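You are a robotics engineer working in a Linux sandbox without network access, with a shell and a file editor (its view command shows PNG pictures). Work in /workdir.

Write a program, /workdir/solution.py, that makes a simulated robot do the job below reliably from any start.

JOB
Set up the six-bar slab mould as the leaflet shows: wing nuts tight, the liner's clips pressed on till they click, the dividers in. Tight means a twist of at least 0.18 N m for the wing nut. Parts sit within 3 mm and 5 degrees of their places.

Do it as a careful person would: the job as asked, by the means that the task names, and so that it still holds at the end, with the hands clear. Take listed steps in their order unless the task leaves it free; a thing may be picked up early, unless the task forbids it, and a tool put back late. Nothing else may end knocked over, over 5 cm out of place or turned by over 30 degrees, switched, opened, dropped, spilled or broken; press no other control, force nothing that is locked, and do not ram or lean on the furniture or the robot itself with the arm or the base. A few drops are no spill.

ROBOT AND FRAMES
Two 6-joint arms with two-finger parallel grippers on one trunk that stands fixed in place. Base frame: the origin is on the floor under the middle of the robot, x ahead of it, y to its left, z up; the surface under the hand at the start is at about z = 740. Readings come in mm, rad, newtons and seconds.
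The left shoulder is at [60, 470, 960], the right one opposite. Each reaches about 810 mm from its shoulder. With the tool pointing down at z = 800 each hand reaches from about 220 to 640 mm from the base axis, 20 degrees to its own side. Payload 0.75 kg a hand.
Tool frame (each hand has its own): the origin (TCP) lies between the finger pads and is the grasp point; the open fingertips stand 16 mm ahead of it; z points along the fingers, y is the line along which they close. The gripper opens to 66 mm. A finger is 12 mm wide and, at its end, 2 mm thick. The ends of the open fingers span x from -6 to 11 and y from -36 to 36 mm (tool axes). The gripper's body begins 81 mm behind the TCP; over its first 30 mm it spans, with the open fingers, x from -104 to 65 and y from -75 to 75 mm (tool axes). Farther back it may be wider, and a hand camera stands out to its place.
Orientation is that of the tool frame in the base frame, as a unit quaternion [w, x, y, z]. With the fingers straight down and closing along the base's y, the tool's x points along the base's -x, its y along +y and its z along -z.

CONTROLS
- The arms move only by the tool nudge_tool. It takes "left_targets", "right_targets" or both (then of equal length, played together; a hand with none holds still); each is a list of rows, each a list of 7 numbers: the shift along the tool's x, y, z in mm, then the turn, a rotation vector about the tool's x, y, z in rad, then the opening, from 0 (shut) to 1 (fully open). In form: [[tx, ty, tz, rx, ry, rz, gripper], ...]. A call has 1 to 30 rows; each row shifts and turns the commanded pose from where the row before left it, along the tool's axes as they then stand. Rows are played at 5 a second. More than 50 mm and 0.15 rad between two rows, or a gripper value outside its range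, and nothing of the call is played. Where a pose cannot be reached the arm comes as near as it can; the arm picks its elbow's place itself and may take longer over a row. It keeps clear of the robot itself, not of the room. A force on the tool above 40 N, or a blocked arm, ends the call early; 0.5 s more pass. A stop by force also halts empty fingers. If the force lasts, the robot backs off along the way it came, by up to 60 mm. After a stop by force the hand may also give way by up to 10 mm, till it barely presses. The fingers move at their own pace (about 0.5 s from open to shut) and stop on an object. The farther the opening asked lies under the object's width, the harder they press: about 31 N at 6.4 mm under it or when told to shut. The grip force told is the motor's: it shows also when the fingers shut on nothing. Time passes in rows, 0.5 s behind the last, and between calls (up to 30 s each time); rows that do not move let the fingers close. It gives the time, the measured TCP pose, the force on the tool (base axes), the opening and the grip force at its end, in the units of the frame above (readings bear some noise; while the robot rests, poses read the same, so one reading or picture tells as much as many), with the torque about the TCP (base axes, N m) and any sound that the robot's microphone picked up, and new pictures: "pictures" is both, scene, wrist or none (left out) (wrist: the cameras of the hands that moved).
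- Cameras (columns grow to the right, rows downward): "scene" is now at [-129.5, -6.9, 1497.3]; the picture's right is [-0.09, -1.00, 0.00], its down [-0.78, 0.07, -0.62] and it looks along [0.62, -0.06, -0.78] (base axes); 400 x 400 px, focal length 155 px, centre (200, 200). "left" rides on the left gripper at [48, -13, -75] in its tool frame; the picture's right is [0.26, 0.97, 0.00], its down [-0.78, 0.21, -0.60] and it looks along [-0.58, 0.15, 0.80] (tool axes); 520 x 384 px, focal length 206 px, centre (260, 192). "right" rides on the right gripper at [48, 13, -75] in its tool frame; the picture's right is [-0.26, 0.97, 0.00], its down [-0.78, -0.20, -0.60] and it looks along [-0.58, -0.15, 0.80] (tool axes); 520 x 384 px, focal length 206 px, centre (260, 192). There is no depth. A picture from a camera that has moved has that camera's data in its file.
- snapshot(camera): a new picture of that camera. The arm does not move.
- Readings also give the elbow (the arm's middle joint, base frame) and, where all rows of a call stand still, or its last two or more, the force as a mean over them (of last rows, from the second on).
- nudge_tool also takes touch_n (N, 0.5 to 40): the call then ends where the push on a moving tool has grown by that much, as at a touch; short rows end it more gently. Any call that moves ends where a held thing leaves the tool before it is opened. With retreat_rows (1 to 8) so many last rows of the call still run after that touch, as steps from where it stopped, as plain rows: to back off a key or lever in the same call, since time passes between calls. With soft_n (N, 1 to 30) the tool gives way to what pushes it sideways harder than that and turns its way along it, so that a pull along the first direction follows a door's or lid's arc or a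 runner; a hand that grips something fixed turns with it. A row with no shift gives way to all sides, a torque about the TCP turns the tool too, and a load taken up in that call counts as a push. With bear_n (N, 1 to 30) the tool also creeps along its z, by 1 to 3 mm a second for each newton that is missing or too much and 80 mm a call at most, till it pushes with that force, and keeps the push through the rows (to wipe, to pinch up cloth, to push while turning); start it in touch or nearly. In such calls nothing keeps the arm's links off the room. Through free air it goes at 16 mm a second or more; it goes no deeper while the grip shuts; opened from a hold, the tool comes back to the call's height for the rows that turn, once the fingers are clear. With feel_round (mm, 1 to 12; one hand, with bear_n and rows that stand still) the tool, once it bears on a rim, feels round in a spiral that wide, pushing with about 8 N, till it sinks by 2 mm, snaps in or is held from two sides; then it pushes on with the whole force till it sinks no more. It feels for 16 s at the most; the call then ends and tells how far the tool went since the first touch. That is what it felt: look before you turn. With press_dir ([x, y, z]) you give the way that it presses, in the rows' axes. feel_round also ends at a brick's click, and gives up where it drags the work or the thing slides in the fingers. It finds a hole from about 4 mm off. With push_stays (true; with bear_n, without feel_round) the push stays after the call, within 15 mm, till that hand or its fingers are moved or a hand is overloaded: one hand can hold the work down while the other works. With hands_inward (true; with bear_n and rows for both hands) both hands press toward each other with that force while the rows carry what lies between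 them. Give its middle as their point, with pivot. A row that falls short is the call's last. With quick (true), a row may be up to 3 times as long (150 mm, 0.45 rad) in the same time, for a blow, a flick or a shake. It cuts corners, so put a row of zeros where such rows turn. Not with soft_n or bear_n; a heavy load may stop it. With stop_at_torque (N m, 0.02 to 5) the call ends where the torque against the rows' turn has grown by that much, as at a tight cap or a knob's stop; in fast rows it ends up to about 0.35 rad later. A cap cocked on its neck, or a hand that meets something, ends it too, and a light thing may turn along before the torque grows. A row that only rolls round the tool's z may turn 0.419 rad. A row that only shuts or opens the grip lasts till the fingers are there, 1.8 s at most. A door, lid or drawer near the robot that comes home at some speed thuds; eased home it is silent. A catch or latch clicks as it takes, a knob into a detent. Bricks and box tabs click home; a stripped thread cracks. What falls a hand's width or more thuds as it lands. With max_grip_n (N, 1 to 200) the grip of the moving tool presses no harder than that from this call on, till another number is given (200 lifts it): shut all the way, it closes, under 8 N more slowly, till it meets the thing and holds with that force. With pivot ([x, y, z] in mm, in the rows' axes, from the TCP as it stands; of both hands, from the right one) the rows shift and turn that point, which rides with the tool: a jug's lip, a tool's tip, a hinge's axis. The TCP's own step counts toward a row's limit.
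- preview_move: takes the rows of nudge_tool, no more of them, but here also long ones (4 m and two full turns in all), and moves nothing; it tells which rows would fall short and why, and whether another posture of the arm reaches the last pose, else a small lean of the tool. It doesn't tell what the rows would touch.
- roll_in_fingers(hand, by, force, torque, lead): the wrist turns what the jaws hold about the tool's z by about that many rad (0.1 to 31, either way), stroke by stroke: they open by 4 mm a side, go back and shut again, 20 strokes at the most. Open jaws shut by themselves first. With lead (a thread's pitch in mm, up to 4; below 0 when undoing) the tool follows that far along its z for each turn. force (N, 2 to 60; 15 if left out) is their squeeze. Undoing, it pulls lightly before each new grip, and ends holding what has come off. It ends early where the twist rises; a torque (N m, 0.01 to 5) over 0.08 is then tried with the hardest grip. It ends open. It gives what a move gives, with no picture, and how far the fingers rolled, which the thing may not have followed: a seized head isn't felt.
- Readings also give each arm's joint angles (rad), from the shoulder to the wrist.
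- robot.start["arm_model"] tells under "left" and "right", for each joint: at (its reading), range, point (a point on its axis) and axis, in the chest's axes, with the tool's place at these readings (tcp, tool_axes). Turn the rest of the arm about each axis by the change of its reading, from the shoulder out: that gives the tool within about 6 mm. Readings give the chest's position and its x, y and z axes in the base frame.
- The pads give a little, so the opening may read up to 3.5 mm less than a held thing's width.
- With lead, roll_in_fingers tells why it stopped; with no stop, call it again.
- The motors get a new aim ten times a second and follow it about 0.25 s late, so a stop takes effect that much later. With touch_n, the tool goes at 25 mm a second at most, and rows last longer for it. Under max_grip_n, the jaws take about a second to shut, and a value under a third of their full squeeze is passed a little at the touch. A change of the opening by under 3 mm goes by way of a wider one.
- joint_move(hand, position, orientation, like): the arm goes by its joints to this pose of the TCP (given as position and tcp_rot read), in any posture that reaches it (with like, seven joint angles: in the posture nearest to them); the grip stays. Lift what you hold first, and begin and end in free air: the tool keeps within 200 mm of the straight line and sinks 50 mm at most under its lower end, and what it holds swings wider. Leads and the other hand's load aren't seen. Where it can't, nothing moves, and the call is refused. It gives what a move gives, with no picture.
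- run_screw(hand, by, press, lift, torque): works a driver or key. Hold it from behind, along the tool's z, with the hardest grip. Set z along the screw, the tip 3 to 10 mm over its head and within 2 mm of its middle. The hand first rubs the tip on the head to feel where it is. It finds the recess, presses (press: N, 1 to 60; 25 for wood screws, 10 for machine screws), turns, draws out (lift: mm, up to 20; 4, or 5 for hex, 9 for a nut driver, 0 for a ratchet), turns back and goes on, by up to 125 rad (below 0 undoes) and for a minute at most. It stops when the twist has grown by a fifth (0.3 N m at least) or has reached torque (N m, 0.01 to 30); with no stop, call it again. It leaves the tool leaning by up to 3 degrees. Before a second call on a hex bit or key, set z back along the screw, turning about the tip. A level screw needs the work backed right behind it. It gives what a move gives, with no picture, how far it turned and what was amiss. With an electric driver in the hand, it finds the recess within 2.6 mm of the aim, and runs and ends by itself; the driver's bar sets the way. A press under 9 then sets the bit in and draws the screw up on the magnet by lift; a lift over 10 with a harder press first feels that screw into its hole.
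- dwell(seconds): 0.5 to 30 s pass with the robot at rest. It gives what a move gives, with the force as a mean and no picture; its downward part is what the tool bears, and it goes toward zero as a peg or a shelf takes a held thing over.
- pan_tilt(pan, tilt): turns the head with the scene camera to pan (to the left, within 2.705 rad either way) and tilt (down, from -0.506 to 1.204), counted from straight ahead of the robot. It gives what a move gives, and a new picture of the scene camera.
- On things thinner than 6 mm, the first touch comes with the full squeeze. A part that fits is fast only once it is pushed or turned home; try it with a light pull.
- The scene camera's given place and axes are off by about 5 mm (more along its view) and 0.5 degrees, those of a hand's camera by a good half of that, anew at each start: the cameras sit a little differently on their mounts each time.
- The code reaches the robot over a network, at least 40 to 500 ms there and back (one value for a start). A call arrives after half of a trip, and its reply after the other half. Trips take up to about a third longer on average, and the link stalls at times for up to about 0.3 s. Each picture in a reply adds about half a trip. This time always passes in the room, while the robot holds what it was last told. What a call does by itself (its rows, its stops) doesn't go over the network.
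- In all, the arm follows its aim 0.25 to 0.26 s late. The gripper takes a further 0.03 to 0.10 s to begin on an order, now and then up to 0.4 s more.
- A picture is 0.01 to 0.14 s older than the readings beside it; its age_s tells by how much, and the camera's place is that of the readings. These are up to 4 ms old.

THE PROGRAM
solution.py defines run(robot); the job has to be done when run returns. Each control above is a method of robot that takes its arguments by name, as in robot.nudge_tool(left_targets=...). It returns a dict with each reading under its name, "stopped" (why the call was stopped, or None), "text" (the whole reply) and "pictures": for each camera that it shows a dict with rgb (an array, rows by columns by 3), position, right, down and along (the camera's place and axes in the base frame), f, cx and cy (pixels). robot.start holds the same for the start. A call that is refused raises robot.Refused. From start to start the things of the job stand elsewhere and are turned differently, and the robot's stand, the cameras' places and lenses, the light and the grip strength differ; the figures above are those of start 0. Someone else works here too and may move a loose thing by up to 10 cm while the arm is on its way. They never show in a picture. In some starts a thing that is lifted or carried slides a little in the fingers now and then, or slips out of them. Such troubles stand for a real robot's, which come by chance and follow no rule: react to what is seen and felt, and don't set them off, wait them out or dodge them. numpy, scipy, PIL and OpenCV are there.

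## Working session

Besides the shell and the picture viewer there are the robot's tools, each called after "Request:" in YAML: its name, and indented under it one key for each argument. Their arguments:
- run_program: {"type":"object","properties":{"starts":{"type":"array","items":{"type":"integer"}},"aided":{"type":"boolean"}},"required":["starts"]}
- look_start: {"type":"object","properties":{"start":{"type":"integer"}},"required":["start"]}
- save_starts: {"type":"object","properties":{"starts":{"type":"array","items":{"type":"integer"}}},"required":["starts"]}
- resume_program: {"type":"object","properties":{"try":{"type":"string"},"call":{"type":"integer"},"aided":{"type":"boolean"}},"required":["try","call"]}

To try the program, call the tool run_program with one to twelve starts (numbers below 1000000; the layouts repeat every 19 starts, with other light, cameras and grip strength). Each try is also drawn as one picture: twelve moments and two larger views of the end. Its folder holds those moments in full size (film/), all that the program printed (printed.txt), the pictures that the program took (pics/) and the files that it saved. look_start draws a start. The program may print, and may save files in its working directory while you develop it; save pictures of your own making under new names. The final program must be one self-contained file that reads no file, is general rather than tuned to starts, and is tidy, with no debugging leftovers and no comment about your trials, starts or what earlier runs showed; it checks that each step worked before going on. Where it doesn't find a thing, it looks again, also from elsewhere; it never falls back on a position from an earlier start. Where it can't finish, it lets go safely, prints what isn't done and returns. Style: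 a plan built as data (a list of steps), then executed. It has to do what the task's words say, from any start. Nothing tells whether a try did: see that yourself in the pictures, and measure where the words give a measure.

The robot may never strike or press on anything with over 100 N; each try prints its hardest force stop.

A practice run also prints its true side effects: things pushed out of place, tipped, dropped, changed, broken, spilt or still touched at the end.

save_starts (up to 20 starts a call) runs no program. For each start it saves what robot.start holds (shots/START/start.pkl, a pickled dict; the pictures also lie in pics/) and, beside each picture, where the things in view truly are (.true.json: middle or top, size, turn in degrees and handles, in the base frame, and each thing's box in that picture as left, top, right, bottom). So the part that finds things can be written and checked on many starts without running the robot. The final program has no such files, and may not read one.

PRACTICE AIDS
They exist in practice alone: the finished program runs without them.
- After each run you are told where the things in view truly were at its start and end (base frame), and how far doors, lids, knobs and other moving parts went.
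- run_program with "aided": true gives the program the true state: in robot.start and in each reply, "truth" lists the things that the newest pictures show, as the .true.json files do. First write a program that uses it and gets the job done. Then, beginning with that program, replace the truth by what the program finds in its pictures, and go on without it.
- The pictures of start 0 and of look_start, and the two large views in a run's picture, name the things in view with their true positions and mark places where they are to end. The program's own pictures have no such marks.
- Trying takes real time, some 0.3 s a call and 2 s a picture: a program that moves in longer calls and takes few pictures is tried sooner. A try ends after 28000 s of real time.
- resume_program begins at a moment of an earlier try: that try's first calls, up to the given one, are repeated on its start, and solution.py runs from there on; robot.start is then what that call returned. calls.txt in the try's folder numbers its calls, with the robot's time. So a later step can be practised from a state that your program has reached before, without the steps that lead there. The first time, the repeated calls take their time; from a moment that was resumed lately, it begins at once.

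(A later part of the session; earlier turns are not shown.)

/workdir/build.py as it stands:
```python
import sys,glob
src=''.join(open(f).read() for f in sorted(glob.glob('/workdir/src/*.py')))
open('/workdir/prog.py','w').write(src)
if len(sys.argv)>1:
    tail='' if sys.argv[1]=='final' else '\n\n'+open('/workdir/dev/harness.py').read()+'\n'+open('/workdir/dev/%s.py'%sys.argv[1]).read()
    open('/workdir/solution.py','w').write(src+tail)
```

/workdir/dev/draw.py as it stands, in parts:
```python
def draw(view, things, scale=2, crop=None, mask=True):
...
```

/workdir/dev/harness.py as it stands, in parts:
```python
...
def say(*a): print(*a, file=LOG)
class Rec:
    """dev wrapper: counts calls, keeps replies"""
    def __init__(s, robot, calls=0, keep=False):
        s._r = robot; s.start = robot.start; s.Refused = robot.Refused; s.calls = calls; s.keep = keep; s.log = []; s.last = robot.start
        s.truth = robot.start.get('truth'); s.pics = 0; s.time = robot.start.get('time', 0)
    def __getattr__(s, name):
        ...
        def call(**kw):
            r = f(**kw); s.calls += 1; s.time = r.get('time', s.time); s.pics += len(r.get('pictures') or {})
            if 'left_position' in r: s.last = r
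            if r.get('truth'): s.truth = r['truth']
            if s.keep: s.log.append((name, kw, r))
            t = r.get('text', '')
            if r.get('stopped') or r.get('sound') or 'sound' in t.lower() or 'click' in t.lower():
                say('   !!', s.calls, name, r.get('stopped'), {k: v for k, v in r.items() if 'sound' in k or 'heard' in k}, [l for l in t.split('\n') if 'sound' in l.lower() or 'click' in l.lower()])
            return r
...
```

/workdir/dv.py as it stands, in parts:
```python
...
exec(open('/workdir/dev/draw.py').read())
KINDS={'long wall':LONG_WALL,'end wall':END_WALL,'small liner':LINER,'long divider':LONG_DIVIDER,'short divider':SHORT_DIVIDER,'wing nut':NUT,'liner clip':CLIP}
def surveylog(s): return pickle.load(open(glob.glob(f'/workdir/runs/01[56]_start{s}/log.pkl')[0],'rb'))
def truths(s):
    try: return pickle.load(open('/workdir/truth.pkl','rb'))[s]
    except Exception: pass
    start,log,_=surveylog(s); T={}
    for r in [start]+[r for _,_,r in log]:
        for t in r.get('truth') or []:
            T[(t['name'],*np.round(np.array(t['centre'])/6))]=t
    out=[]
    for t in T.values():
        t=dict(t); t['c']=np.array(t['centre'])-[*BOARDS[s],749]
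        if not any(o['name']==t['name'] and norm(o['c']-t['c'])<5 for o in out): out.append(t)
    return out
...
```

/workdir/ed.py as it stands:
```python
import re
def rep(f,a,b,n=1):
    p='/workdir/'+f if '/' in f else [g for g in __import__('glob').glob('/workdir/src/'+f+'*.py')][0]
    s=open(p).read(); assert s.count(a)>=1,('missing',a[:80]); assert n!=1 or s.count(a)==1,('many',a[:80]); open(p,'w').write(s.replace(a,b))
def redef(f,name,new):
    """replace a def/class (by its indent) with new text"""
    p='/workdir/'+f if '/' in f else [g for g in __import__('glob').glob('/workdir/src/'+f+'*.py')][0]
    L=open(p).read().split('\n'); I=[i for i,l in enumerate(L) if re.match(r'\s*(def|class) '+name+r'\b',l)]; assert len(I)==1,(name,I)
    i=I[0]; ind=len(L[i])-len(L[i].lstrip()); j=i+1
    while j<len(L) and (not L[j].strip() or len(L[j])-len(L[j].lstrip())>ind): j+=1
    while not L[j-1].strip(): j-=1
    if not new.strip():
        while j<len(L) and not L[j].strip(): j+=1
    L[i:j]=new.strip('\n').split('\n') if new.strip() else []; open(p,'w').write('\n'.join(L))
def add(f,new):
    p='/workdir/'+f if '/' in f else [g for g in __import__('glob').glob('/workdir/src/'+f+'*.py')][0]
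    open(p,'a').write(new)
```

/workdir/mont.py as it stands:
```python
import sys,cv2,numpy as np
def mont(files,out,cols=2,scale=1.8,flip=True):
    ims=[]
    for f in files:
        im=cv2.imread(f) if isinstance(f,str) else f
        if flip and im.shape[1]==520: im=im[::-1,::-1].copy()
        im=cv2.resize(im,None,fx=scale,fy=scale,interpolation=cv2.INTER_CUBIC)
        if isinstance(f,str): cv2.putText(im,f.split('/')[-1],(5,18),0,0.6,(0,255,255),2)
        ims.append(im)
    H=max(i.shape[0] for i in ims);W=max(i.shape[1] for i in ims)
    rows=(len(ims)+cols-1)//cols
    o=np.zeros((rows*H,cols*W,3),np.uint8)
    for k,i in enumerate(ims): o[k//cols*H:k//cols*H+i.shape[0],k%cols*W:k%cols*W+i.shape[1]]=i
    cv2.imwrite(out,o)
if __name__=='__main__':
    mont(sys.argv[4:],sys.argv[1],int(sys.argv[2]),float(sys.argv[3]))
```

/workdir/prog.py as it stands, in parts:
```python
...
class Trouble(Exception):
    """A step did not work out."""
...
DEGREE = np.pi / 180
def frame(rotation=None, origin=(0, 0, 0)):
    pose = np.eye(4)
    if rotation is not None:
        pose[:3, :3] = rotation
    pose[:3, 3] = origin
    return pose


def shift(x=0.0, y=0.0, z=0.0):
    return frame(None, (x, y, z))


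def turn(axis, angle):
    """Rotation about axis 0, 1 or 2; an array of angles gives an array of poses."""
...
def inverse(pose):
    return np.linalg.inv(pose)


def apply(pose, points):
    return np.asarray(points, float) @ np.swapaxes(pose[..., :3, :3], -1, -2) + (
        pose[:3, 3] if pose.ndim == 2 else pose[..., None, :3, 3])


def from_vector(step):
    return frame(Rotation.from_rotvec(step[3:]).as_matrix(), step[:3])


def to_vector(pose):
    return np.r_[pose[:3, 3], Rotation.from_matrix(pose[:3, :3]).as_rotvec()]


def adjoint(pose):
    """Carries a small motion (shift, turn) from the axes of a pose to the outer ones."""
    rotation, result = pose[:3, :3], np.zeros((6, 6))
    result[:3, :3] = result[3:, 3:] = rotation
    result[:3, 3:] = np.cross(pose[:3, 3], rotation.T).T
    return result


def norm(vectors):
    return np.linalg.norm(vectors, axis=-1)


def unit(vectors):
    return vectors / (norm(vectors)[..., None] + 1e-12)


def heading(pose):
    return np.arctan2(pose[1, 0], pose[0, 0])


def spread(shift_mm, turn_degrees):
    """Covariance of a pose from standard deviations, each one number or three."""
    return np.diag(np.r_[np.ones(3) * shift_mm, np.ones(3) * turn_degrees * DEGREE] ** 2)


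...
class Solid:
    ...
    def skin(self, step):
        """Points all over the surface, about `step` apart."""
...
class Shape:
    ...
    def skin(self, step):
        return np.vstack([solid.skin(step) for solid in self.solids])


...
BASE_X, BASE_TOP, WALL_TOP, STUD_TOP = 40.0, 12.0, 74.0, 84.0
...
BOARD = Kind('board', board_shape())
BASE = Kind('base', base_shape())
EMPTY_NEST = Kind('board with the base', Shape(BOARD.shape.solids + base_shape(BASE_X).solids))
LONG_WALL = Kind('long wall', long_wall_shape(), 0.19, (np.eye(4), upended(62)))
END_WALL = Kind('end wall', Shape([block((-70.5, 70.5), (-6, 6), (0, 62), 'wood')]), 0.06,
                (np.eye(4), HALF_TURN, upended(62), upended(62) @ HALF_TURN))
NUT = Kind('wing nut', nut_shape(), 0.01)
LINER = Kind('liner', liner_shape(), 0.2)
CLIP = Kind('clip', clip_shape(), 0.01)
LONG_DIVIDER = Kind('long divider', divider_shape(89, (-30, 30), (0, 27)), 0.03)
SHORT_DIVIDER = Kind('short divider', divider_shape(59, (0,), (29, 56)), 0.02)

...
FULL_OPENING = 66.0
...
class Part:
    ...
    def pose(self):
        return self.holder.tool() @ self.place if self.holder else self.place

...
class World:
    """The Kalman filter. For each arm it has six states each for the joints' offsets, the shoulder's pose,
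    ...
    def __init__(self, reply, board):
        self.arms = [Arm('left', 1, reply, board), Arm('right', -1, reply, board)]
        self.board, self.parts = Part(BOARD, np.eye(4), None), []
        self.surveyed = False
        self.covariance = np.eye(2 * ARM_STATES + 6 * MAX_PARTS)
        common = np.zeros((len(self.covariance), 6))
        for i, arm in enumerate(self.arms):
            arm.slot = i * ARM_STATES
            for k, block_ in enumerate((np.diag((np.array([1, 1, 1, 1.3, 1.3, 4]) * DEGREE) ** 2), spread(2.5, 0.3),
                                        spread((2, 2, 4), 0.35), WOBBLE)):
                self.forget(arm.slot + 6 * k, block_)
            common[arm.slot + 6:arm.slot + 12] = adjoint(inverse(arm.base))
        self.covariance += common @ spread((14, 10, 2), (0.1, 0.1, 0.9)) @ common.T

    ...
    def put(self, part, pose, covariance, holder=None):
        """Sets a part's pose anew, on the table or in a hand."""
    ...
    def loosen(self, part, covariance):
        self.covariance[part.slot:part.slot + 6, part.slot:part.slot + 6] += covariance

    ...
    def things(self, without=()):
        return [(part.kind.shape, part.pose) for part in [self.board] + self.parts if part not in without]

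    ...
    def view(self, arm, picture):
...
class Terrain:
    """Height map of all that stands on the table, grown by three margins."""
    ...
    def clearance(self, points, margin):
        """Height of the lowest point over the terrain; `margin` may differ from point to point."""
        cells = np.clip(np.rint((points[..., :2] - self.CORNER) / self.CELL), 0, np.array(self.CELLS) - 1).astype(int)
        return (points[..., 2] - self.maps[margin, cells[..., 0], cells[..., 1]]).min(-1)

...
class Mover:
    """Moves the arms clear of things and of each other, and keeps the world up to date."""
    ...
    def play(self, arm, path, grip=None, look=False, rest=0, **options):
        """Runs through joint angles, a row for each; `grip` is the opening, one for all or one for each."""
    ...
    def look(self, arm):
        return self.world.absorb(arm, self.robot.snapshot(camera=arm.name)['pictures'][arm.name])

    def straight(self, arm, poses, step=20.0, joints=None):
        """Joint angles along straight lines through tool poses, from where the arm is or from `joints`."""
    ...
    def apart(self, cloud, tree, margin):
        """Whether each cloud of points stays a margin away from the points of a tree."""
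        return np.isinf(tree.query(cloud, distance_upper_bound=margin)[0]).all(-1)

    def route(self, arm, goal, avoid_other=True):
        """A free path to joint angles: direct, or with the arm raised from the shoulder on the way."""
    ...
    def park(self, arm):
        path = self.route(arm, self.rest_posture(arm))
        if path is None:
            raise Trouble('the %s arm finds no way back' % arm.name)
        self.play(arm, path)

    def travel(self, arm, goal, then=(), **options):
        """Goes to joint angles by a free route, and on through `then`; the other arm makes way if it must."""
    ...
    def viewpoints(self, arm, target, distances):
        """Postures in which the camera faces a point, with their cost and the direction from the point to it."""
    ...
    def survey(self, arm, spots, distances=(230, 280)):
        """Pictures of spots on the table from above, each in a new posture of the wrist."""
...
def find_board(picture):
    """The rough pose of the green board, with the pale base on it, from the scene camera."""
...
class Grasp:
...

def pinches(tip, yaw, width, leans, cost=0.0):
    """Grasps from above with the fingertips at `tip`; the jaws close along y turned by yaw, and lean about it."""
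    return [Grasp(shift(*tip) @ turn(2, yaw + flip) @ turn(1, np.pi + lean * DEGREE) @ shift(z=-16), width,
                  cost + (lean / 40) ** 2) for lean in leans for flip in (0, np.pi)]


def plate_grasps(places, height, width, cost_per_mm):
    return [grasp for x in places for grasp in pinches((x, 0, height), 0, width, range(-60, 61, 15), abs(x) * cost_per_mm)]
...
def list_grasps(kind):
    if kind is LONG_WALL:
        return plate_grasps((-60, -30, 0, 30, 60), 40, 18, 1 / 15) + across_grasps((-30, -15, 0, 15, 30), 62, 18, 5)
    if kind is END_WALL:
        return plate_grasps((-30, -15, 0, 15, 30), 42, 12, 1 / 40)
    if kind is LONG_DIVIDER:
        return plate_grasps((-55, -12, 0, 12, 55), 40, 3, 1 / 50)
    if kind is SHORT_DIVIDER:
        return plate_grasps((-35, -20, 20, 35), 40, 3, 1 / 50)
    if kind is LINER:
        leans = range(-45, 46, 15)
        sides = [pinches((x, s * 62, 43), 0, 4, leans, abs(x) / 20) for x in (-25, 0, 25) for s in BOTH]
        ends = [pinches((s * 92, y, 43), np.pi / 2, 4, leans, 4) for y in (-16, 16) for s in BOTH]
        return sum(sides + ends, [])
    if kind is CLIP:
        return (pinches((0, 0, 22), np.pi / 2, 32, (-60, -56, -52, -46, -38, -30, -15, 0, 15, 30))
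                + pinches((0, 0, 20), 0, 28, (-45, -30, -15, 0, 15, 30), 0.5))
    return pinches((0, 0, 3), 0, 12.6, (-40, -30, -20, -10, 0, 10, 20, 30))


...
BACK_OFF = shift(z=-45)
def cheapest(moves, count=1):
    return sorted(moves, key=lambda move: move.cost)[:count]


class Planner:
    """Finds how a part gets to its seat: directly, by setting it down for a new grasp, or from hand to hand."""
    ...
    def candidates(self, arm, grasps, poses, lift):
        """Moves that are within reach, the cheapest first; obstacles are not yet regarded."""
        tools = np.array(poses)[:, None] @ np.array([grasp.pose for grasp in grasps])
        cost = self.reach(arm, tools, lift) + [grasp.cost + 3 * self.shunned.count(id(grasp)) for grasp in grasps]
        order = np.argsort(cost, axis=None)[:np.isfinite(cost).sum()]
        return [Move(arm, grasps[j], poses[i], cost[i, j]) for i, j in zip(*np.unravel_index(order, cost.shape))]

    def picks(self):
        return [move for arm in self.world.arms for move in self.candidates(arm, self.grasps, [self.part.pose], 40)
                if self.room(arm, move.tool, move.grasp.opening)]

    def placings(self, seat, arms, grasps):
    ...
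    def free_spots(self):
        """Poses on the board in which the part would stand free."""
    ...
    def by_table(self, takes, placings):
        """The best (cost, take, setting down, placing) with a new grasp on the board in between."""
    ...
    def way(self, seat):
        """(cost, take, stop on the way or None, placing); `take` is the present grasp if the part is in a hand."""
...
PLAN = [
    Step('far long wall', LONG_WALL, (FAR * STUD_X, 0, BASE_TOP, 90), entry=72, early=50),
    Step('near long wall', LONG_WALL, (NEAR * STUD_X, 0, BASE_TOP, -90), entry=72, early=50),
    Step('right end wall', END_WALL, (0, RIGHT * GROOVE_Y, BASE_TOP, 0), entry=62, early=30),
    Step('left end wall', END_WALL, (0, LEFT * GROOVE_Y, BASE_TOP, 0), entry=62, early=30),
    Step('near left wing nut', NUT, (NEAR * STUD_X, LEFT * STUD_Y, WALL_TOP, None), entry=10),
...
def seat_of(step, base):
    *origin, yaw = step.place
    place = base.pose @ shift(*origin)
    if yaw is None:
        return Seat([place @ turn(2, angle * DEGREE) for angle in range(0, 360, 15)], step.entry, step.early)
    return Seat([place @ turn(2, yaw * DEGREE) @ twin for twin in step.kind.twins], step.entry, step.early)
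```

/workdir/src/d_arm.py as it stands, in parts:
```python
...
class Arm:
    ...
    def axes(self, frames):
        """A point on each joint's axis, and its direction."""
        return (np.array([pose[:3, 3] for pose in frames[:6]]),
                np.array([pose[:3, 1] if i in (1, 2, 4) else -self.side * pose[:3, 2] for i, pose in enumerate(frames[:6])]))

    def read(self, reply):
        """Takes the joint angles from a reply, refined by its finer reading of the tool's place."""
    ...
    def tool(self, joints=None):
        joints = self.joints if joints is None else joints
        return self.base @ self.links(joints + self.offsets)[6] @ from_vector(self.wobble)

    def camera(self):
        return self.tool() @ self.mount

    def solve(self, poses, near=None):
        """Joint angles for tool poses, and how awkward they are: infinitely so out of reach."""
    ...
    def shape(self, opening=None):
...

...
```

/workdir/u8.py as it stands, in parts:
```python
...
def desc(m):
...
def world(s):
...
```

```bash
cd /workdir && cat > u9.py <<'E'
from u8 import *
for s in (1,17):
    w,base=world(s)
    for i,st in enumerate(PLAN):
        seat=seat_of(st,base); ps=[p for p in w.parts if p.kind is st.kind and p.goal is None]; p=ps[0]
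        if i==9:
            P=Planner(w,p)
            for m in [m for a in w.arms for m in P.candidates(a,P.grasps,seat.goals[:1],seat.entry+8)]:
                for back in (0,15,45):
                    pts=m.arm.shape(40).skin(5); W=apply(m.tool@shift(z=-back),pts); c=P.terrain.clearance(W[:,None],(pts[:,2]<-15).astype(int)[:,None]); k=c.argmin()
                    print(desc(m),back,c[k].round(1),pts[k],W[k]-[40,0,0])
        if i==7 and s==17:
            P=Planner(w,p); print(len(P.free_spots()), P.by_table(cheapest(P.picks(),24),cheapest(P.placings(seat,w.arms,P.grasps),24)))
            print([desc(m) for m in cheapest(P.picks(),24)])
        p.goal=p.place=seat.goals[0]
E
python3 u9.py
```

```text
l w32 x+0 ln59 az0 cam-0.9 c5.1 e0 0 -1.2 [ 6. 20. 16.] [68.5 82.  72.8]
l w32 x+0 ln59 az0 cam-0.9 c5.1 e0 15 -1.3 [ 66.02   3.13 -78.78] [-56.59  65.13  75.71]
l w32 x+0 ln59 az0 cam-0.9 c5.1 e0 45 10.3 [ 66.02   3.13 -72.  ] [-76.69  65.13  87.32]
384 (np.float64(4.216125678464092), Move(arm=<prog.Arm object at 0x7fd81270c050>, grasp=Grasp(pose=array([[-1.,  0.,  0., -0.],
       [ 0.,  1.,  0.,  0.],
       [-0.,  0., -1., 19.],
       [ 0.,  0.,  0.,  1.]]), width=12.6, cost=0.0), pose=array([[  1.  ,  -0.05,   0.  , -87.  ],
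       [  0.05,   1.  ,   0.  , 472.  ],
       [  0.  ,   0.  ,   1.  ,  -9.  ],
       [  0.  ,   0.  ,   0.  ,   1.  ]]), cost=np.float64(0.013454650219942185), early=0.0), Move(arm=<prog.Arm object at 0x7fd81270c050>, grasp=Grasp(pose=array([[-1.,  0.,  0., -0.],
       [ 0.,  1.,  0.,  0.],
       [-0.,  0., -1., 19.],
       [ 0.,  0.,  0.,  1.]]), width=12.6, cost=0.0), pose=array([[  -0.5 ,    0.87,    0.  , -128.  ],
       [  -0.87,   -0.5 ,    0.  ,  105.  ],
       [   0.  ,    0.  ,    1.  ,    0.  ],
       [   0.  ,    0.  ,    0.  ,    1.  ]]), cost=0, early=0.0), Move(arm=<prog.Arm object at 0x7fd812e7b100>, grasp=Grasp(pose=array([[ 0.98, -0.  , -0.17,  2.78],
       [-0.  , -1.  ,  0.  , -0.  ],
       [-0.17,  0.  , -0.98, 18.76],
       [ 0.  ,  0.  ,  0.  ,  1.  ]]), width=12.6, cost=0.0625), pose=array([[  -0.87,    0.5 ,    0.  ,  114.  ],
       [  -0.5 ,   -0.87,    0.  , -128.  ],
       [   0.  ,    0.  ,    1.  ,   74.  ],
       [   0.  ,    0.  ,    0.  ,    1.  ]]), cost=np.float64(0.10711537020623639), early=np.float64(0.0)))
['l w12 x+0 ln0 az3 cam-0.0 c0.0 e0', 'l w12 x+0 ln9 az-177 cam+0.2 c0.1 e0', 'l w12 x+0 ln19 az-177 cam+0.3 c0.3 e0', 'l w12 x+0 ln0 az-177 cam-0.0 c0.5 e0', 'l w12 x+0 ln29 az-177 cam+0.5 c0.6 e0', 'l w12 x+0 ln10 az3 cam-0.2 c0.6 e0', 'l w12 x+0 ln9 az2 cam+0.2 c0.7 e0', 'l w12 x+0 ln10 az-177 cam-0.2 c1.0 e0', 'l w12 x+0 ln20 az-177 cam-0.3 c1.6 e0', 'l w12 x+0 ln29 az3 cam-0.5 c2.4 e0', 'l w12 x+0 ln29 az2 cam+0.5 c2.5 e0', 'l w12 x+0 ln19 az2 cam+0.3 c3.3 e0', 'l w12 x+0 ln20 az3 cam-0.3 c3.3 e0']
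r w32 x+0 ln52 az0 cam-0.8 c2.6 e0 0 -0.7 [ 6. 20. 16.] [67.81 82.   73.27]
r w32 x+0 ln52 az0 cam-0.8 c2.6 e0 15 12.3 [ 8.25 25.08  7.  ] [47.51 87.08 86.27]
r w32 x+0 ln52 az0 cam-0.8 c2.6 e0 45 30.7 [ 8.25 25.08  7.  ] [ 23.87  87.08 104.74]
r w32 x+0 ln56 az0 cam-0.8 c2.6 e0 0 -1.0 [ 6. 20. 16.] [68.14 82.   73.03]
r w32 x+0 ln56 az0 cam-0.8 c2.6 e0 15 8.0 [ 66.02  -3.13 -79.43] [-56.97  58.87  85.01]
r w32 x+0 ln56 az0 cam-0.8 c2.6 e0 45 20.6 [ 66.02  -3.13 -72.  ] [-75.68  58.87  97.64]
r w32 x+0 ln59 az0 cam-0.9 c2.9 e0 0 -5.1 [ 58.87  23.76 -73.7 ] [-35.61  85.76  71.86]
r w32 x+0 ln59 az0 cam-0.9 c2.9 e0 15 -1.0 [ 66.02  -3.13 -79.43] [-57.15  58.87  76.04]
r w32 x+0 ln59 az0 cam-0.9 c2.9 e0 45 10.3 [ 66.02  -3.13 -72.  ] [-76.69  58.87  87.32]
r w32 x+0 ln45 az0 cam-0.7 c3.2 e0 0 -0.3 [ 6. 20. 16.] [67.33 82.   73.68]
r w32 x+0 ln45 az0 cam-0.7 c3.2 e0 15 11.1 [  4.68 -22.5   16.  ] [57.46 39.5  85.05]
r w32 x+0 ln45 az0 cam-0.7 c3.2 e0 45 35.6 [ 8.25 25.08  7.  ] [ 26.92  87.08 109.58]
```

```bash
cd /workdir && cat > e1.py <<'E'
from ed import *
redef('h_','pinches','''
def pinches(tip, yaw, width, leans, cost=0.0):
    """Grasps from above, the fingers reaching down to `tip`; the jaws close along y turned by yaw, and lean about it."""
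    return [Grasp(shift(*tip) @ turn(2, yaw + flip) @ shift(z=5 * abs(np.sin(lean * DEGREE)))
                  @ turn(1, np.pi + lean * DEGREE) @ shift(z=-16), width, cost + (lean / 40) ** 2)
            for lean in leans for flip in (0, np.pi)]
''')
rep('h_',"pinches((0, 0, 22), np.pi / 2, 32","pinches((0, 0, 20.5), np.pi / 2, 32")
rep('h_',"pinches((0, 0, 3), 0, 12.6","pinches((0, 0, 1.5), 0, 12.6")
rep('h_',"(-55, -12, 0, 12, 55), 40","(-55, -12, 0, 12, 55), 38")
rep('h_',"(-35, -20, 20, 35), 40","(-35, -20, 20, 35), 38")
E
python3 e1.py && python3 build.py && (python3 u7.py "range(0,10)" 9 > /tmp/a.txt & python3 u7.py "range(10,19)" 9 > /tmp/b.txt; wait; cat /tmp/a.txt /tmp/b.txt | cut -c1-210)
```

```text
== layout 0 (482, -80)
  far long wall       11.8 l w18 x+0 ln0 az0 cam-0.0 c0.0 e0 | (array([-122.,  180.,  135.]), 'r w18 x-60 ln44 az29 cam+0.7 c0.0 e0') | r w18 x-60 ln44 az89 cam+0.7 c5.6 e0 early 0 2/2 2.7s
  near long wall      12.7 l w18 x+60 ln59 az-8 cam-0.9 c6.3 e0 | (array([-42., -20., 135.]), 'r w18 x+0 ln0 az-90 cam-0.0 c0.0 e0') | r w18 x+0 ln0 az90 cam-0.0 c0.0 e0 early 0 1/1 1.0s
   far right wing nut NO WAY
== layout 1 (532, -30)
  far long wall       13.8 l w18 x+0 ln29 az-2 cam+0.5 c0.6 e0 | (array([-172.,  130.,  135.]), 'r w62 x+15 ln90 az105 cam+0.0 c0.0 e0') | r w62 x+15 ln90 az14 cam-0.0 c6.7 e50 early 50 2/2 0.6s
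== layout 2 (482, 20)
  far long wall       12.6 l w18 x+60 ln45 az-15 cam-0.7 c5.7 e0 | None | l w18 x+60 ln45 az-90 cam-0.7 c6.9 e0 early 0 2/2 1.1s
== layout 3 (532, -30)
  far long wall       13.8 l w18 x+0 ln29 az0 cam+0.5 c0.7 e0 | (array([-172.,  130.,  135.]), 'r w62 x+15 ln90 az105 cam+0.0 c0.0 e0') | r w62 x+15 ln90 az14 cam-0.0 c6.7 e50 early 50 1/2 0.8s
  near long wall      13.0 l w62 x-15 ln14 az9 cam-0.3 c4.0 e0 | (array([-172.,  -70.,  135.]), 'r w18 x+30 ln14 az180 cam+0.3 c0.0 e0') | r w18 x+30 ln14 az90 cam+0.3 c2.3 e0 early 0 1/1 0.9s
== layout 4 (432, -30)
  far long wall       10.9 l w18 x+0 ln14 az-177 cam+0.3 c0.1 e0 | (array([-72., 130., 135.]), 'r w18 x-60 ln29 az89 cam+0.5 c0.0 e0') | r w18 x-60 ln29 az89 cam+0.5 c4.7 e0 early 0 2/2 1.7s
== layout 5 (482, 20)
  far long wall       14.1 l w18 x+0 ln29 az180 cam-0.5 c1.2 e0 | (array([-42., -20., 135.]), 'r w62 x-15 ln90 az44 cam+0.0 c0.0 e0') | r w62 x-15 ln90 az14 cam+0.0 c6.8 e50 early 50 2/2 1.1s
== layout 6 (482, 20)
  far long wall       13.7 l w18 x+0 ln29 az-178 cam+0.5 c0.8 e0 | (array([-122.,   80.,  135.]), 'r w62 x-15 ln90 az75 cam+0.0 c0.0 e0') | r w62 x-15 ln90 az14 cam+0.0 c6.8 e50 early 50 2/2 1.0s
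== layout 7 (532, 20)
   far long wall NO WAY
== layout 8 (482, 20)
  far long wall       14.1 l w18 x+0 ln29 az180 cam-0.5 c1.2 e0 | (array([-42., -20., 135.]), 'r w62 x-15 ln90 az44 cam+0.0 c0.0 e0') | r w62 x-15 ln90 az14 cam+0.0 c6.8 e50 early 50 2/2 1.1s
   far left wing nut NO WAY
   far right wing nut NO WAY
== layout 9 (482, 20)
  far long wall       14.1 l w18 x+0 ln29 az180 cam-0.5 c1.2 e0 | (array([-42., -20., 135.]), 'r w62 x-15 ln90 az44 cam+0.0 c0.0 e0') | r w62 x-15 ln90 az14 cam+0.0 c6.8 e50 early 50 2/2 1.1s
== layout 10 (532, 20)
   far long wall NO WAY
== layout 11 (482, 20)
  far long wall       14.1 l w18 x+0 ln29 az180 cam-0.5 c1.2 e0 | (array([-42., -20., 135.]), 'r w62 x-15 ln90 az44 cam+0.0 c0.0 e0') | r w62 x-15 ln90 az14 cam+0.0 c6.8 e50 early 50 2/2 1.1s
   far right wing nut NO WAY
== layout 12 (432, -30)
  far long wall       10.9 l w18 x+0 ln14 az180 cam+0.3 c0.2 e0 | (array([-72., 130., 135.]), 'r w18 x-60 ln29 az89 cam+0.5 c0.0 e0') | r w18 x-60 ln29 az89 cam+0.5 c4.7 e0 early 0 2/2 1.7s
== layout 13 (482, 20)
  far long wall       14.1 l w18 x+0 ln29 az180 cam-0.5 c1.2 e0 | (array([-42., -20., 135.]), 'r w62 x-15 ln90 az44 cam+0.0 c0.0 e0') | r w62 x-15 ln90 az14 cam+0.0 c6.8 e50 early 50 2/2 1.1s
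   far right wing nut NO WAY
== layout 14 (482, -30)
  far long wall       12.6 l w18 x+0 ln0 az0 cam-0.0 c0.0 e0 | (array([-122.,  130.,  135.]), 'r w18 x-60 ln44 az29 cam+0.7 c0.0 e0') | r w18 x-60 ln44 az89 cam+0.7 c6.4 e0 early 0 2/2 1.4s
== layout 15 (432, 70)
   far right wing nut NO WAY
== layout 16 (482, -30)
  far long wall       12.6 l w18 x+0 ln0 az0 cam-0.0 c0.0 e0 | (array([-122.,  130.,  135.]), 'r w18 x-60 ln44 az29 cam+0.7 c0.0 e0') | r w18 x-60 ln44 az89 cam+0.7 c6.4 e0 early 0 2/2 1.3s
  near long wall      11.6 l w18 x-60 ln0 az-4 cam-0.0 c5.1 e0 | None | l w18 x-60 ln0 az90 cam-0.0 c6.5 e0 early 0 1/1 1.1s
== layout 17 (482, -80)
  far long wall       11.8 l w18 x+0 ln0 az0 cam-0.0 c0.0 e0 | (array([-122.,  180.,  135.]), 'r w18 x-60 ln44 az29 cam+0.7 c0.0 e0') | r w18 x-60 ln44 az89 cam+0.7 c5.6 e0 early 0 2/2 1.5s
   far right wing nut NO WAY
== layout 18 (482, 20)
  far long wall       14.1 l w18 x+0 ln29 az180 cam-0.5 c1.2 e0 | (array([-42., -20., 135.]), 'r w62 x-15 ln90 az44 cam+0.0 c0.0 e0') | r w62 x-15 ln90 az14 cam+0.0 c6.8 e50 early 50 2/2 1.1s
```

```bash
cd /workdir && cat > src/i_skills.py <<'E'


# ---------------------------------------------------------------- handling parts

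IN_FINGERS = spread((1.5, 0.3, 1.5), (1.0, 1.5, 0.7))  # of a part just grasped, in the tool's axes
SLIPPED = spread((3.0, 0.1, 3.0), (0.3, 4.0, 0.3))


def in_part_axes(covariance, place):
    carry = adjoint(inverse(place))
    return carry @ covariance @ carry.T


def foot_points(kind, pose):
    """The corners of the face of a part's box that is lowest in this pose, in the part's axes."""
    corners = np.array(list(product(*zip(kind.shape.low, kind.shape.high))))
    return corners[np.argsort(apply(pose, corners)[:, 2])[:4]]


class Handler(Mover):
    """Takes parts, carries them and lets them go."""

    def glide(self, arm, tools, step=20.0, **options):
        return self.play(arm, self.straight(arm, tools, step), **options)

    def go_near(self, arm, tool, standoff, **options):
        """Travels to a standoff from which the hand can go straight to a tool pose."""
        return self.travel(arm, arm.solve(standoff, arm.solve(tool)[0])[0], **options)

    def widest(self, arm, tool, least):
        """The widest opening for which there is room: it gives the camera the best view."""
        terrain = Terrain(self.world)
        return FULL_OPENING if terrain.clearance(apply(tool, arm.shape(FULL_OPENING).skin(5)), 2) > 0 else least

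    def take(self, part, move):
        """Grasps a part that stands on the table or is held by the other hand."""
        arm, grasp, giver = move.arm, move.grasp, part.holder

        def tool(back):
            return part.pose @ grasp.pose @ shift(z=-back)
        depth = min(norm(part.kind.shape.high - part.kind.shape.low) / 2, 24)
        self.go_near(arm, tool(0), tool(45), grip=self.widest(arm, tool(45), grasp.opening), look=True)
        self.confirm(arm, part)
        self.glide(arm, [tool(depth + 4)], grip=grasp.opening, look=True)
        for _ in range(4):
            miss = to_vector(inverse(tool(0)) @ arm.tool())
            note('take miss', miss[:3], miss[3:] / DEGREE)
            if abs(miss[1]) + 8 * norm(miss[3:]) < (grasp.opening - grasp.width) / 2 - 0.8 and abs(miss[0]) < 3:
                break
            self.glide(arm, [tool(depth + 4)], look=True)
        self.glide(arm, [tool(0)], step=8, rest=1)
        place = inverse(arm.tool()) @ part.pose
        miss = to_vector(place @ grasp.pose)
        note('in', miss[:3], miss[3:] / DEGREE)
        if abs(miss[2]) > 6:
            self.glide(arm, [tool(45)])
            raise Trouble('the fingers do not get round the %s' % part.kind.name)
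        self.play(arm, [None], grip=0, rest=2)
        note('width', arm.opening)
        if not grasp.width - 4 < arm.opening < grasp.width + 2.5:
            self.let_go(arm, grasp.opening)
            raise Trouble('the fingers missed the %s' % part.kind.name)
        place = from_vector(miss * (1, 0, 1, 0, 1, 0)) @ inverse(grasp.pose)
        self.world.put(part, arm.tool() @ place, in_part_axes(IN_FINGERS, place), arm)
        if giver:
            self.let_go(giver, min(giver.opening + 20, FULL_OPENING))
            self.look(arm)
        else:
            self.glide(arm, [shift(z=rise) @ arm.tool() for rise in (6, 40)], look=True)
        self.confirm(arm, part)

    def confirm(self, arm, part):
        """Makes sure that the last picture showed a part where it is believed to be."""
        if part.misses:
            note('not seen', part.kind.name)

    def let_go(self, arm, opening):
        self.play(arm, [None], grip=opening, rest=1)
        self.glide(arm, [arm.tool() @ shift(z=-back) for back in (8, 45)])

    def release(self, arm, covariance):
        """Takes the strain off the held part, opens the fingers and backs away."""
        part = arm.held
        self.play(arm, [arm.joints], rest=1)
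        self.world.put(part, part.pose, covariance)
        self.let_go(arm, min(arm.opening + 10, FULL_OPENING))

    def set_down(self, move):
        arm, part = move.arm, move.arm.held
        tool = move.pose @ inverse(part.place)
        self.go_near(arm, tool, shift(z=35) @ tool, look=True)
        tool = move.pose @ inverse(part.place)
        self.glide(arm, [shift(z=8) @ tool, shift(z=-1.5) @ tool], step=8, rest=1)
        self.release(arm, spread((1.5, 1.5, 0.3), (0.5, 0.5, 3)))
        part.place = settled(part.pose, 0.0)

    def hand_over(self, part, move):
        giver = part.holder
        tool = move.pose @ inverse(part.place)
        self.go_near(giver, tool, tool, look=True)
        self.take(part, move)

    def watch(self, arm, target, later):
        """Brings the other hand's camera to see a point from the side, clear of this arm's `later` tool poses."""
        other, terrain = self.world.other(arm), Terrain(self.world)
        joints, cost, directions = self.viewpoints(other, target, (160, 210))
        cost += 4 * np.abs(directions @ unit(arm.camera()[:3, 3] - target)) + 3 * directions[:, 2]
        body = cKDTree(arm.cloud(np.array([arm.joints] + self.straight(arm, later, 30))).reshape(-1, 3))
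        hand = cKDTree(apply(arm.tool(), arm.shape().skin(12)))
        for index in np.argsort(cost)[:400]:
            sight = target + np.outer(np.arange(30, 160, 10), directions[index])
            if terrain.clearance(sight, 0) > 0 and self.apart(sight, hand, 18):
                cloud = other.cloud(joints[index], 12, FULL_OPENING)
                if terrain.clearance(cloud, 2) > 12 and self.apart(cloud, body, 45):
                    path = self.route(other, joints[index])
                    if path:
                        self.play(other, path, grip=FULL_OPENING, look=True)
                        return other
        return None


def settled(pose, floor):
    """The upright pose nearest to this one, standing at the floor's height."""
    return shift(pose[0, 3], pose[1, 3], floor) @ turn(2, heading(pose))


class Fitter(Handler):
    """Fits parts into the mould."""

    def __init__(self, robot, world, base):
        super().__init__(robot, world)
        self.base = base

    def bring(self, step, shunned=()):
        """Gets a part for a step into a hand that can seat it; returns that hand's move."""
        for _ in range(4):
            held = [arm.held for arm in self.world.arms if arm.held]
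            parts = held or [part for part in self.world.parts if part.kind is step.kind and part.goal is None]
            ways = [(Planner(self.world, part, shunned).way(seat_of(step, self.base)), part) for part in parts]
            if not any(way for way, _ in ways):
                raise Trouble('no %s can be brought to its place' % step.kind.name)
            (_, take, stop, placing), part = min((way for way in ways if way[0]), key=lambda way: way[0][0])
            if not part.holder:
                self.take(part, take)
            elif not stop:
                return placing
            elif stop.arm is part.holder:
                self.set_down(stop)
            else:
                self.hand_over(part, stop)
        raise Trouble('the %s does not get into the right hand' % step.kind.name)

    def misfit(self, part):
        """How far each corner of a part's foot is from its place."""
        goal = self.base.pose @ part.goal
        points = foot_points(part.kind, goal)
        return apply(part.pose, points) - apply(goal, points)

    def over_goal(self, arm, height):
        """The tool pose that holds the part `height` above its place."""
        return shift(z=height) @ self.base.pose @ arm.held.goal @ inverse(arm.held.place)

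    def align(self, arm, height, watcher, tolerance):
        for _ in range(5):
            self.glide(arm, [self.over_goal(arm, height)], look=True)
            if watcher:
                self.look(watcher)
            misfit = self.misfit(arm.held) - height * Z
            note('align', misfit.mean(0), np.abs(misfit).max(0), trim=True)
            if np.abs(misfit[:, :2]).max() < tolerance:
                return

    def insert(self, step, move):
        arm, part = move.arm, move.arm.held
        part.goal = inverse(self.base.pose) @ move.pose
        self.world.loosen(part, in_part_axes(SLIPPED, part.place))
        self.go_near(arm, self.over_goal(arm, move.early), self.over_goal(arm, step.entry + 20), look=True)
        target = apply(move.pose, foot_points(part.kind, move.pose)).mean(0) + step.entry * Z
        watcher = self.watch(arm, target, [self.over_goal(arm, move.early), self.over_goal(arm, move.early) @ BACK_OFF])
        for attempt in range(8):
            self.align(arm, step.entry + 4, watcher, 0.9)
            self.glide(arm, [self.over_goal(arm, step.entry - 7)], step=3, rest=1)
            self.world.loosen(part, in_part_axes(SLIPPED / 4, part.place))
            self.look(arm)
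            if watcher:
                self.look(watcher)
            note('probe', self.misfit(part) - (step.entry - 7) * Z)
            if self.misfit(part)[:, 2].max() < step.entry - 3:
                break
        else:
            raise Trouble('the %s does not go in' % step.name)
        self.glide(arm, [self.over_goal(arm, move.early - 1)], step=8, rest=1)
        note('down', self.misfit(part))
        self.release(arm, spread((1, 1, 2), 1))
        part.place = self.base.pose @ part.goal
        self.look(arm)
        if watcher:
            self.look(watcher)
        note('end', self.misfit(part), part.misses)
E
cat > dev/state.py <<'E'
import io, hashlib
KINDLIST = [BOARD, BASE, EMPTY_NEST, LONG_WALL, END_WALL, NUT, LINER, CLIP, LONG_DIVIDER, SHORT_DIVIDER]
CLASSES = dict(World=World, Arm=Arm, Part=Part)
class P(pickle.Pickler):
    def persistent_id(s, o):
        if isinstance(o, Kind): return ('k', KINDLIST.index(o))
        if isinstance(o, type) and o in CLASSES.values(): return ('c', o.__name__)
class U(pickle.Unpickler):
    def persistent_load(s, p): return KINDLIST[p[1]] if p[0] == 'k' else CLASSES[p[1]]
def key(r): return '/workdir/states/%s.pkl' % hashlib.md5(repr((np.round(r['left_position'], 0).tolist(), np.round(r['right_position'], 0).tolist(), round(r['time']))).encode()).hexdigest()[:12]
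def checkpoint(robot, world, label, extra=None):
    if robot.lastname == 'snapshot': world.read(robot.dwell(seconds=0.5))
    os.makedirs('/workdir/states', exist_ok=True)
    with open(key(robot.last), 'wb') as f: P(f).dump((world, robot.calls, extra, robot.info))
    say('CHECKPOINT', label, 'call', robot.calls, 't %.0f' % robot.time)
def restore(robot):
    world, robot.calls, extra, robot.info = U(open(key(robot.start), 'rb')).load(); return world, extra
BOARDS = [(482,-80),(532,-30),(482,20),(532,-30),(432,-30),(482,20),(482,20),(532,20),(482,20),(482,20),(532,20),(482,20),(432,-30),(482,20),(482,-30),(432,70),(482,-30),(482,-80),(482,20)]
KINDS = {'long wall':LONG_WALL,'end wall':END_WALL,'small liner':LINER,'long divider':LONG_DIVIDER,'short divider':SHORT_DIVIDER,'wing nut':NUT,'liner clip':CLIP,'mould base':BASE}
def layout(): return int(os.getcwd().split('start')[-1].split('_')[0]) % 19
def truth_of(robot, kind, near):
    ts = [(np.array(t['centre']) - [*BOARDS[layout()], 749], t['yaw'], t['tilt']) for t in robot.truth or [] if KINDS.get(t['name']) is kind]
    return min(ts, key=lambda t: norm(t[0] - near), default=None)
def add_truth(world):
    for t in pickle.load(open('/workdir/truth.pkl', 'rb'))[layout()]:
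        k = KINDS.get(t['name'])
        if k and k is not BASE:
            T = frame(None, t['c']) @ turn(2, t['yaw'] * DEGREE) @ frame(None, -k.shape.centre)
            if k is LONG_WALL and t['tilt'] > 80: T = frame(None, t['c']) @ turn(2, t['yaw'] * DEGREE) @ turn(0, np.pi / 2) @ shift(z=-31)
            world.add(k, T, spread((1.5, 1.5, 1), (1 + t['tilt'] % 90 * .7,) * 2 + (2,)))
ROBOT = None
def note(*a, trim=False):
    say('  [%d %.0fs]' % (ROBOT.calls, ROBOT.time), *[' '.join(str(np.round(x, 1)).split()) if isinstance(x, (np.ndarray, float)) else x for x in a])
SHOTS = [0]
def spy(on=True):
    """saves an overlay of every absorbed view"""
    ab = World.absorb
    def absorb(s, arm, picture):
        v = ab(s, arm, picture); os.makedirs('o', exist_ok=True); SHOTS[0] += 1
        cv2.imwrite('o/%03d_%s.jpg' % (ROBOT.calls, arm.name), draw(v, s.things(), 2, mask=False)); return v
    World.absorb = absorb
def begin(robot):
    global ROBOT
    ROBOT = robot = Rec(robot)
    if robot.start['time'] > 0: return (robot,) + restore(robot)
    world = World(robot.start, find_board(robot.start['pictures']['scene']))
    world.add(BASE, shift(BASE_X), spread((0.7, 0.7, 0.05), (0.02, 0.02, 0.3))); m = Mover(robot, world)
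    for arm in world.arms:
        s = arm.side; m.park(world.other(arm))
        m.survey(arm, [(30, 20 * s), (0, 80 * s), (-120, 40 * s), (-120, 200 * s), (-120, 340 * s), (-100, 460 * s), (0, 330 * s), (80, 460 * s), (130, 330 * s), (90, 190 * s)])
    add_truth(world); world.surveyed = True
    checkpoint(robot, world, 'surveyed', 0)
    return robot, world, 0
E
python3 - <<'E'
import sys; sys.path.insert(0,'/workdir')
from ed import *
rep('dev/harness.py',"s.truth = robot.start.get('truth');","s.truth = robot.start.get('truth'); s.lastname = None; s.info = {};")
rep('dev/harness.py',"s.calls += 1;","s.calls += 1; s.lastname = name;")
rep('/workdir/build.py'[9:] if 0 else './build.py',"open('/workdir/dev/harness.py').read()+'\\n'","''.join(open('/workdir/dev/%s.py'%n).read() for n in ('harness','draw','state'))+'\\n'")
E
cat > dev/x1.py <<'E'
UPTO = 4
def run(robot):
    robot, world, first = begin(robot); spy()
    f = Fitter(robot, world, world.parts[0])
    try:
        for i in range(first, UPTO):
            step = PLAN[i]; say('STEP', step.name)
            move = f.bring(step); checkpoint(robot, world, 'holding ' + step.name, i)
            f.insert(step, move); checkpoint(robot, world, 'done ' + step.name, i + 1)
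    except Exception: say(traceback.format_exc()); print('failed')
E
python3 build.py x1
```

```text
(no output)
```

Request:
run_program:
  starts: [15,5]
  aided: true

```text
start 15: the program ran to its end; ended at 83 s after 30 calls; force stops 0; side effects: none; picture: runs/017_start15/film.png
truly, at the start (base frame, mm): long wall middle [432.0, 265.0, 780.0], turned 0.0 degrees; end wall middle [502.0, 380.0, 780.0], turned 0.0 degrees; long wall middle [432.0, 320.0, 780.0], turned 0.0 degrees; end wall middle [502.0, 440.0, 780.0], turned 0.0 degrees; small liner middle [525.0, -317.0, 780.0], turned 147.0 degrees; long divider middle [397.0, -230.0, 780.0], turned -90.0 degrees; short divider middle [352.0, -230.0, 780.0], turned -90.0 degrees; short divider middle [307.0, -230.0, 780.0], turned -90.0 degrees; wing nut middle [575.0, 519.0, 749.0], turned 54.0 degrees; wing nut middle [449.0, 567.0, 749.0], turned -176.0 degrees; wing nut middle [326.0, 185.0, 758.0], turned 115.0 degrees; liner clip middle [380.0, 460.0, 763.0], turned -104.0 degrees; liner clip middle [554.0, -136.0, 763.0], turned 142.0 degrees; liner clip middle [317.0, 35.0, 763.0], turned 90.0 degrees; liner clip middle [496.0, -150.0, 763.0], turned -21.0 degrees; slab mould board middle [432.0, 70.0, 755.0], turned -90.0 degrees
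truly, at the end (base frame, mm): long wall middle [432.0, 265.0, 780.0], turned 0.0 degrees; end wall middle [502.0, 380.0, 780.0], turned 0.0 degrees; long wall middle [432.0, 320.0, 780.0], turned 0.0 degrees; end wall middle [502.0, 440.0, 780.0], turned 0.0 degrees; small liner middle [525.0, -317.0, 780.0], turned 147.0 degrees; long divider middle [397.0, -230.0, 780.0], turned -90.0 degrees; short divider middle [352.0, -230.0, 780.0], turned -90.0 degrees; short divider middle [307.0, -230.0, 780.0], turned -90.0 degrees; wing nut middle [449.0, 567.0, 749.0], turned -176.0 degrees; liner clip middle [380.0, 460.0, 763.0], turned -104.0 degrees; liner clip middle [554.0, -136.0, 763.0], turned 142.0 degrees; liner clip middle [317.0, 35.0, 763.0], turned 90.0 degrees; liner clip middle [496.0, -150.0, 763.0], turned -21.0 degrees; slab mould board middle [432.0, 70.0, 755.0], turned -90.0 degrees; mould base middle [472.0, 70.0, 791.0], turned -90.0 degrees; leaflet middle [739.0, 137.0, 873.0], turned -89.0 degrees
failed

start 5: the program ran to its end; ended at 112 s after 39 calls; force stops 0; side effects: sm side1 is still touched; picture: runs/017_start5/film.png
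truly, at the start (base frame, mm): long wall middle [482.0, 215.0, 780.0], turned 0.0 degrees; end wall middle [552.0, 330.0, 780.0], turned 0.0 degrees; long wall middle [482.0, 270.0, 780.0], turned 0.0 degrees; end wall middle [552.0, 390.0, 780.0], turned 0.0 degrees; small liner middle [629.0, -352.0, 780.0], turned 17.0 degrees; long divider middle [447.0, -280.0, 780.0], turned -90.0 degrees; short divider middle [402.0, -280.0, 780.0], turned -90.0 degrees; short divider middle [357.0, -280.0, 780.0], turned -90.0 degrees; wing nut middle [478.0, 444.0, 758.0], turned 150.0 degrees; wing nut middle [602.0, 427.0, 758.0], turned -101.0 degrees; wing nut middle [544.0, 530.0, 749.0], turned -2.0 degrees; wing nut middle [356.0, 322.0, 758.0], turned -135.0 degrees; liner clip middle [306.0, 394.0, 754.0], turned 110.0 degrees; liner clip middle [388.0, 159.0, 763.0], turned -21.0 degrees; liner clip middle [417.0, 317.0, 763.0], turned 53.0 degrees; liner clip middle [307.0, -89.0, 754.0], turned 66.0 degrees
truly, at the end (base frame, mm): long wall middle [482.0, 215.0, 780.0], turned 0.0 degrees; end wall middle [552.0, 330.0, 780.0], turned 0.0 degrees; long wall middle [356.0, 100.0, 914.0], turned 180.0 degrees; end wall middle [552.0, 390.0, 780.0], turned 0.0 degrees; small liner middle [629.0, -352.0, 780.0], turned 17.0 degrees; long divider middle [447.0, -280.0, 780.0], turned -90.0 degrees; short divider middle [402.0, -280.0, 780.0], turned -90.0 degrees; short divider middle [357.0, -280.0, 780.0], turned -90.0 degrees; wing nut middle [356.0, 322.0, 758.0], turned -135.0 degrees; liner clip middle [306.0, 394.0, 754.0], turned 110.0 degrees; liner clip middle [388.0, 159.0, 763.0], turned -21.0 degrees; liner clip middle [417.0, 317.0, 763.0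], turned 53.0 degrees; liner clip middle [307.0, -89.0, 754.0], turned 66.0 degrees; slab mould board middle [482.0, 20.0, 755.0], turned -90.0 degrees; mould base middle [522.0, 20.0, 791.0], turned -90.0 degrees; leaflet middle [774.0, -13.0, 873.0], turned -87.0 degrees
failed
```

```bash
cd /workdir && cat > lg.sh <<'E'
#!/bin/bash
# lg.sh RUN [tail]
for d in runs/$1*; do echo "== $d"; grep -v '^    \|^  File.*solution.py.*in run$\|^Traceback' $d/log.txt | tail -${2:-40} | cut -c1-${3:-200}; done
E
chmod +x lg.sh; ./lg.sh 017
```

```text
== runs/017_start15
CHECKPOINT surveyed call 24 t 69
STEP far long wall
  [26 76s] take miss [ 0.8 0.2 -27.9] [ 0.1 0.2 -0.3]
  [27 78s] in [-0.4 -0.5 0.4] [ 0. -0.1 0.2]
  [28 79s] width 17.4
  [29 81s] not seen long wall
CHECKPOINT holding far long wall call 29 t 81
   !! 30 nudge_tool stopped in row 1 (left hand): the held thing left the tool; the commanded pose is now the measured one {} []
  File "solution.py", line 1369, in insert
  File "solution.py", line 1220, in go_near
  File "solution.py", line 918, in travel
  File "solution.py", line 862, in play
<run_path>.Trouble: the left arm was stopped: stopped in row 1 (left hand): the held thing left the tool; the commanded pose is now the measured one

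== runs/017_start5
CHECKPOINT surveyed call 24 t 76
STEP far long wall
  [26 83s] take miss [ -0.3 2.1 -27.9] [-0.4 -0. 0.2]
  [27 86s] in [-0.4 0.2 0.4] [ 0.1 -0. -0. ]
  [28 87s] width 17.3
  [32 101s] take miss [-277.3 44.9 21. ] [ -2.5 -20.8 -89.1]
  [33 103s] take miss [-277.4 72.9 27.7] [ -2.6 -21.3 -99.1]
  [34 104s] take miss [-261.5 100. 41.9] [ -3.1 -21.2 -110.9]
  [35 106s] take miss [-253. 111.1 48.7] [ -2.8 -20.6 -117.5]
  [38 111s] in [ -6.6 250.7 -110.1] [ 2.8 18.1 111.9]
  File "solution.py", line 1342, in bring
  File "solution.py", line 1293, in hand_over
  File "solution.py", line 1249, in take
<run_path>.Trouble: the fingers do not get round the long wall
```

```bash
cd /workdir && ls runs/017_start15/o runs/017_start5/o; python3 mont.py v/m.png 3 0.55 runs/017_start15/o/{025,026,029}_left.jpg runs/017_start5/o/{029_left,030_left,031_right}.jpg; tail -8 runs/017_start15/calls.txt
```

```text
runs/017_start15/o:
025_left.jpg
026_left.jpg
029_left.jpg

runs/017_start5/o:
025_left.jpg
026_left.jpg
029_left.jpg
030_left.jpg
031_right.jpg
032_right.jpg
033_right.jpg
034_right.jpg
035_right.jpg
036_right.jpg
23 66.0 s nudge_tool
24 69.2 s nudge_tool
25 74.5 s nudge_tool
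26 75.8 s nudge_tool
27 77.8 s nudge_tool
28 79.3 s nudge_tool
29 80.8 s nudge_tool
30 82.4 s nudge_tool
```

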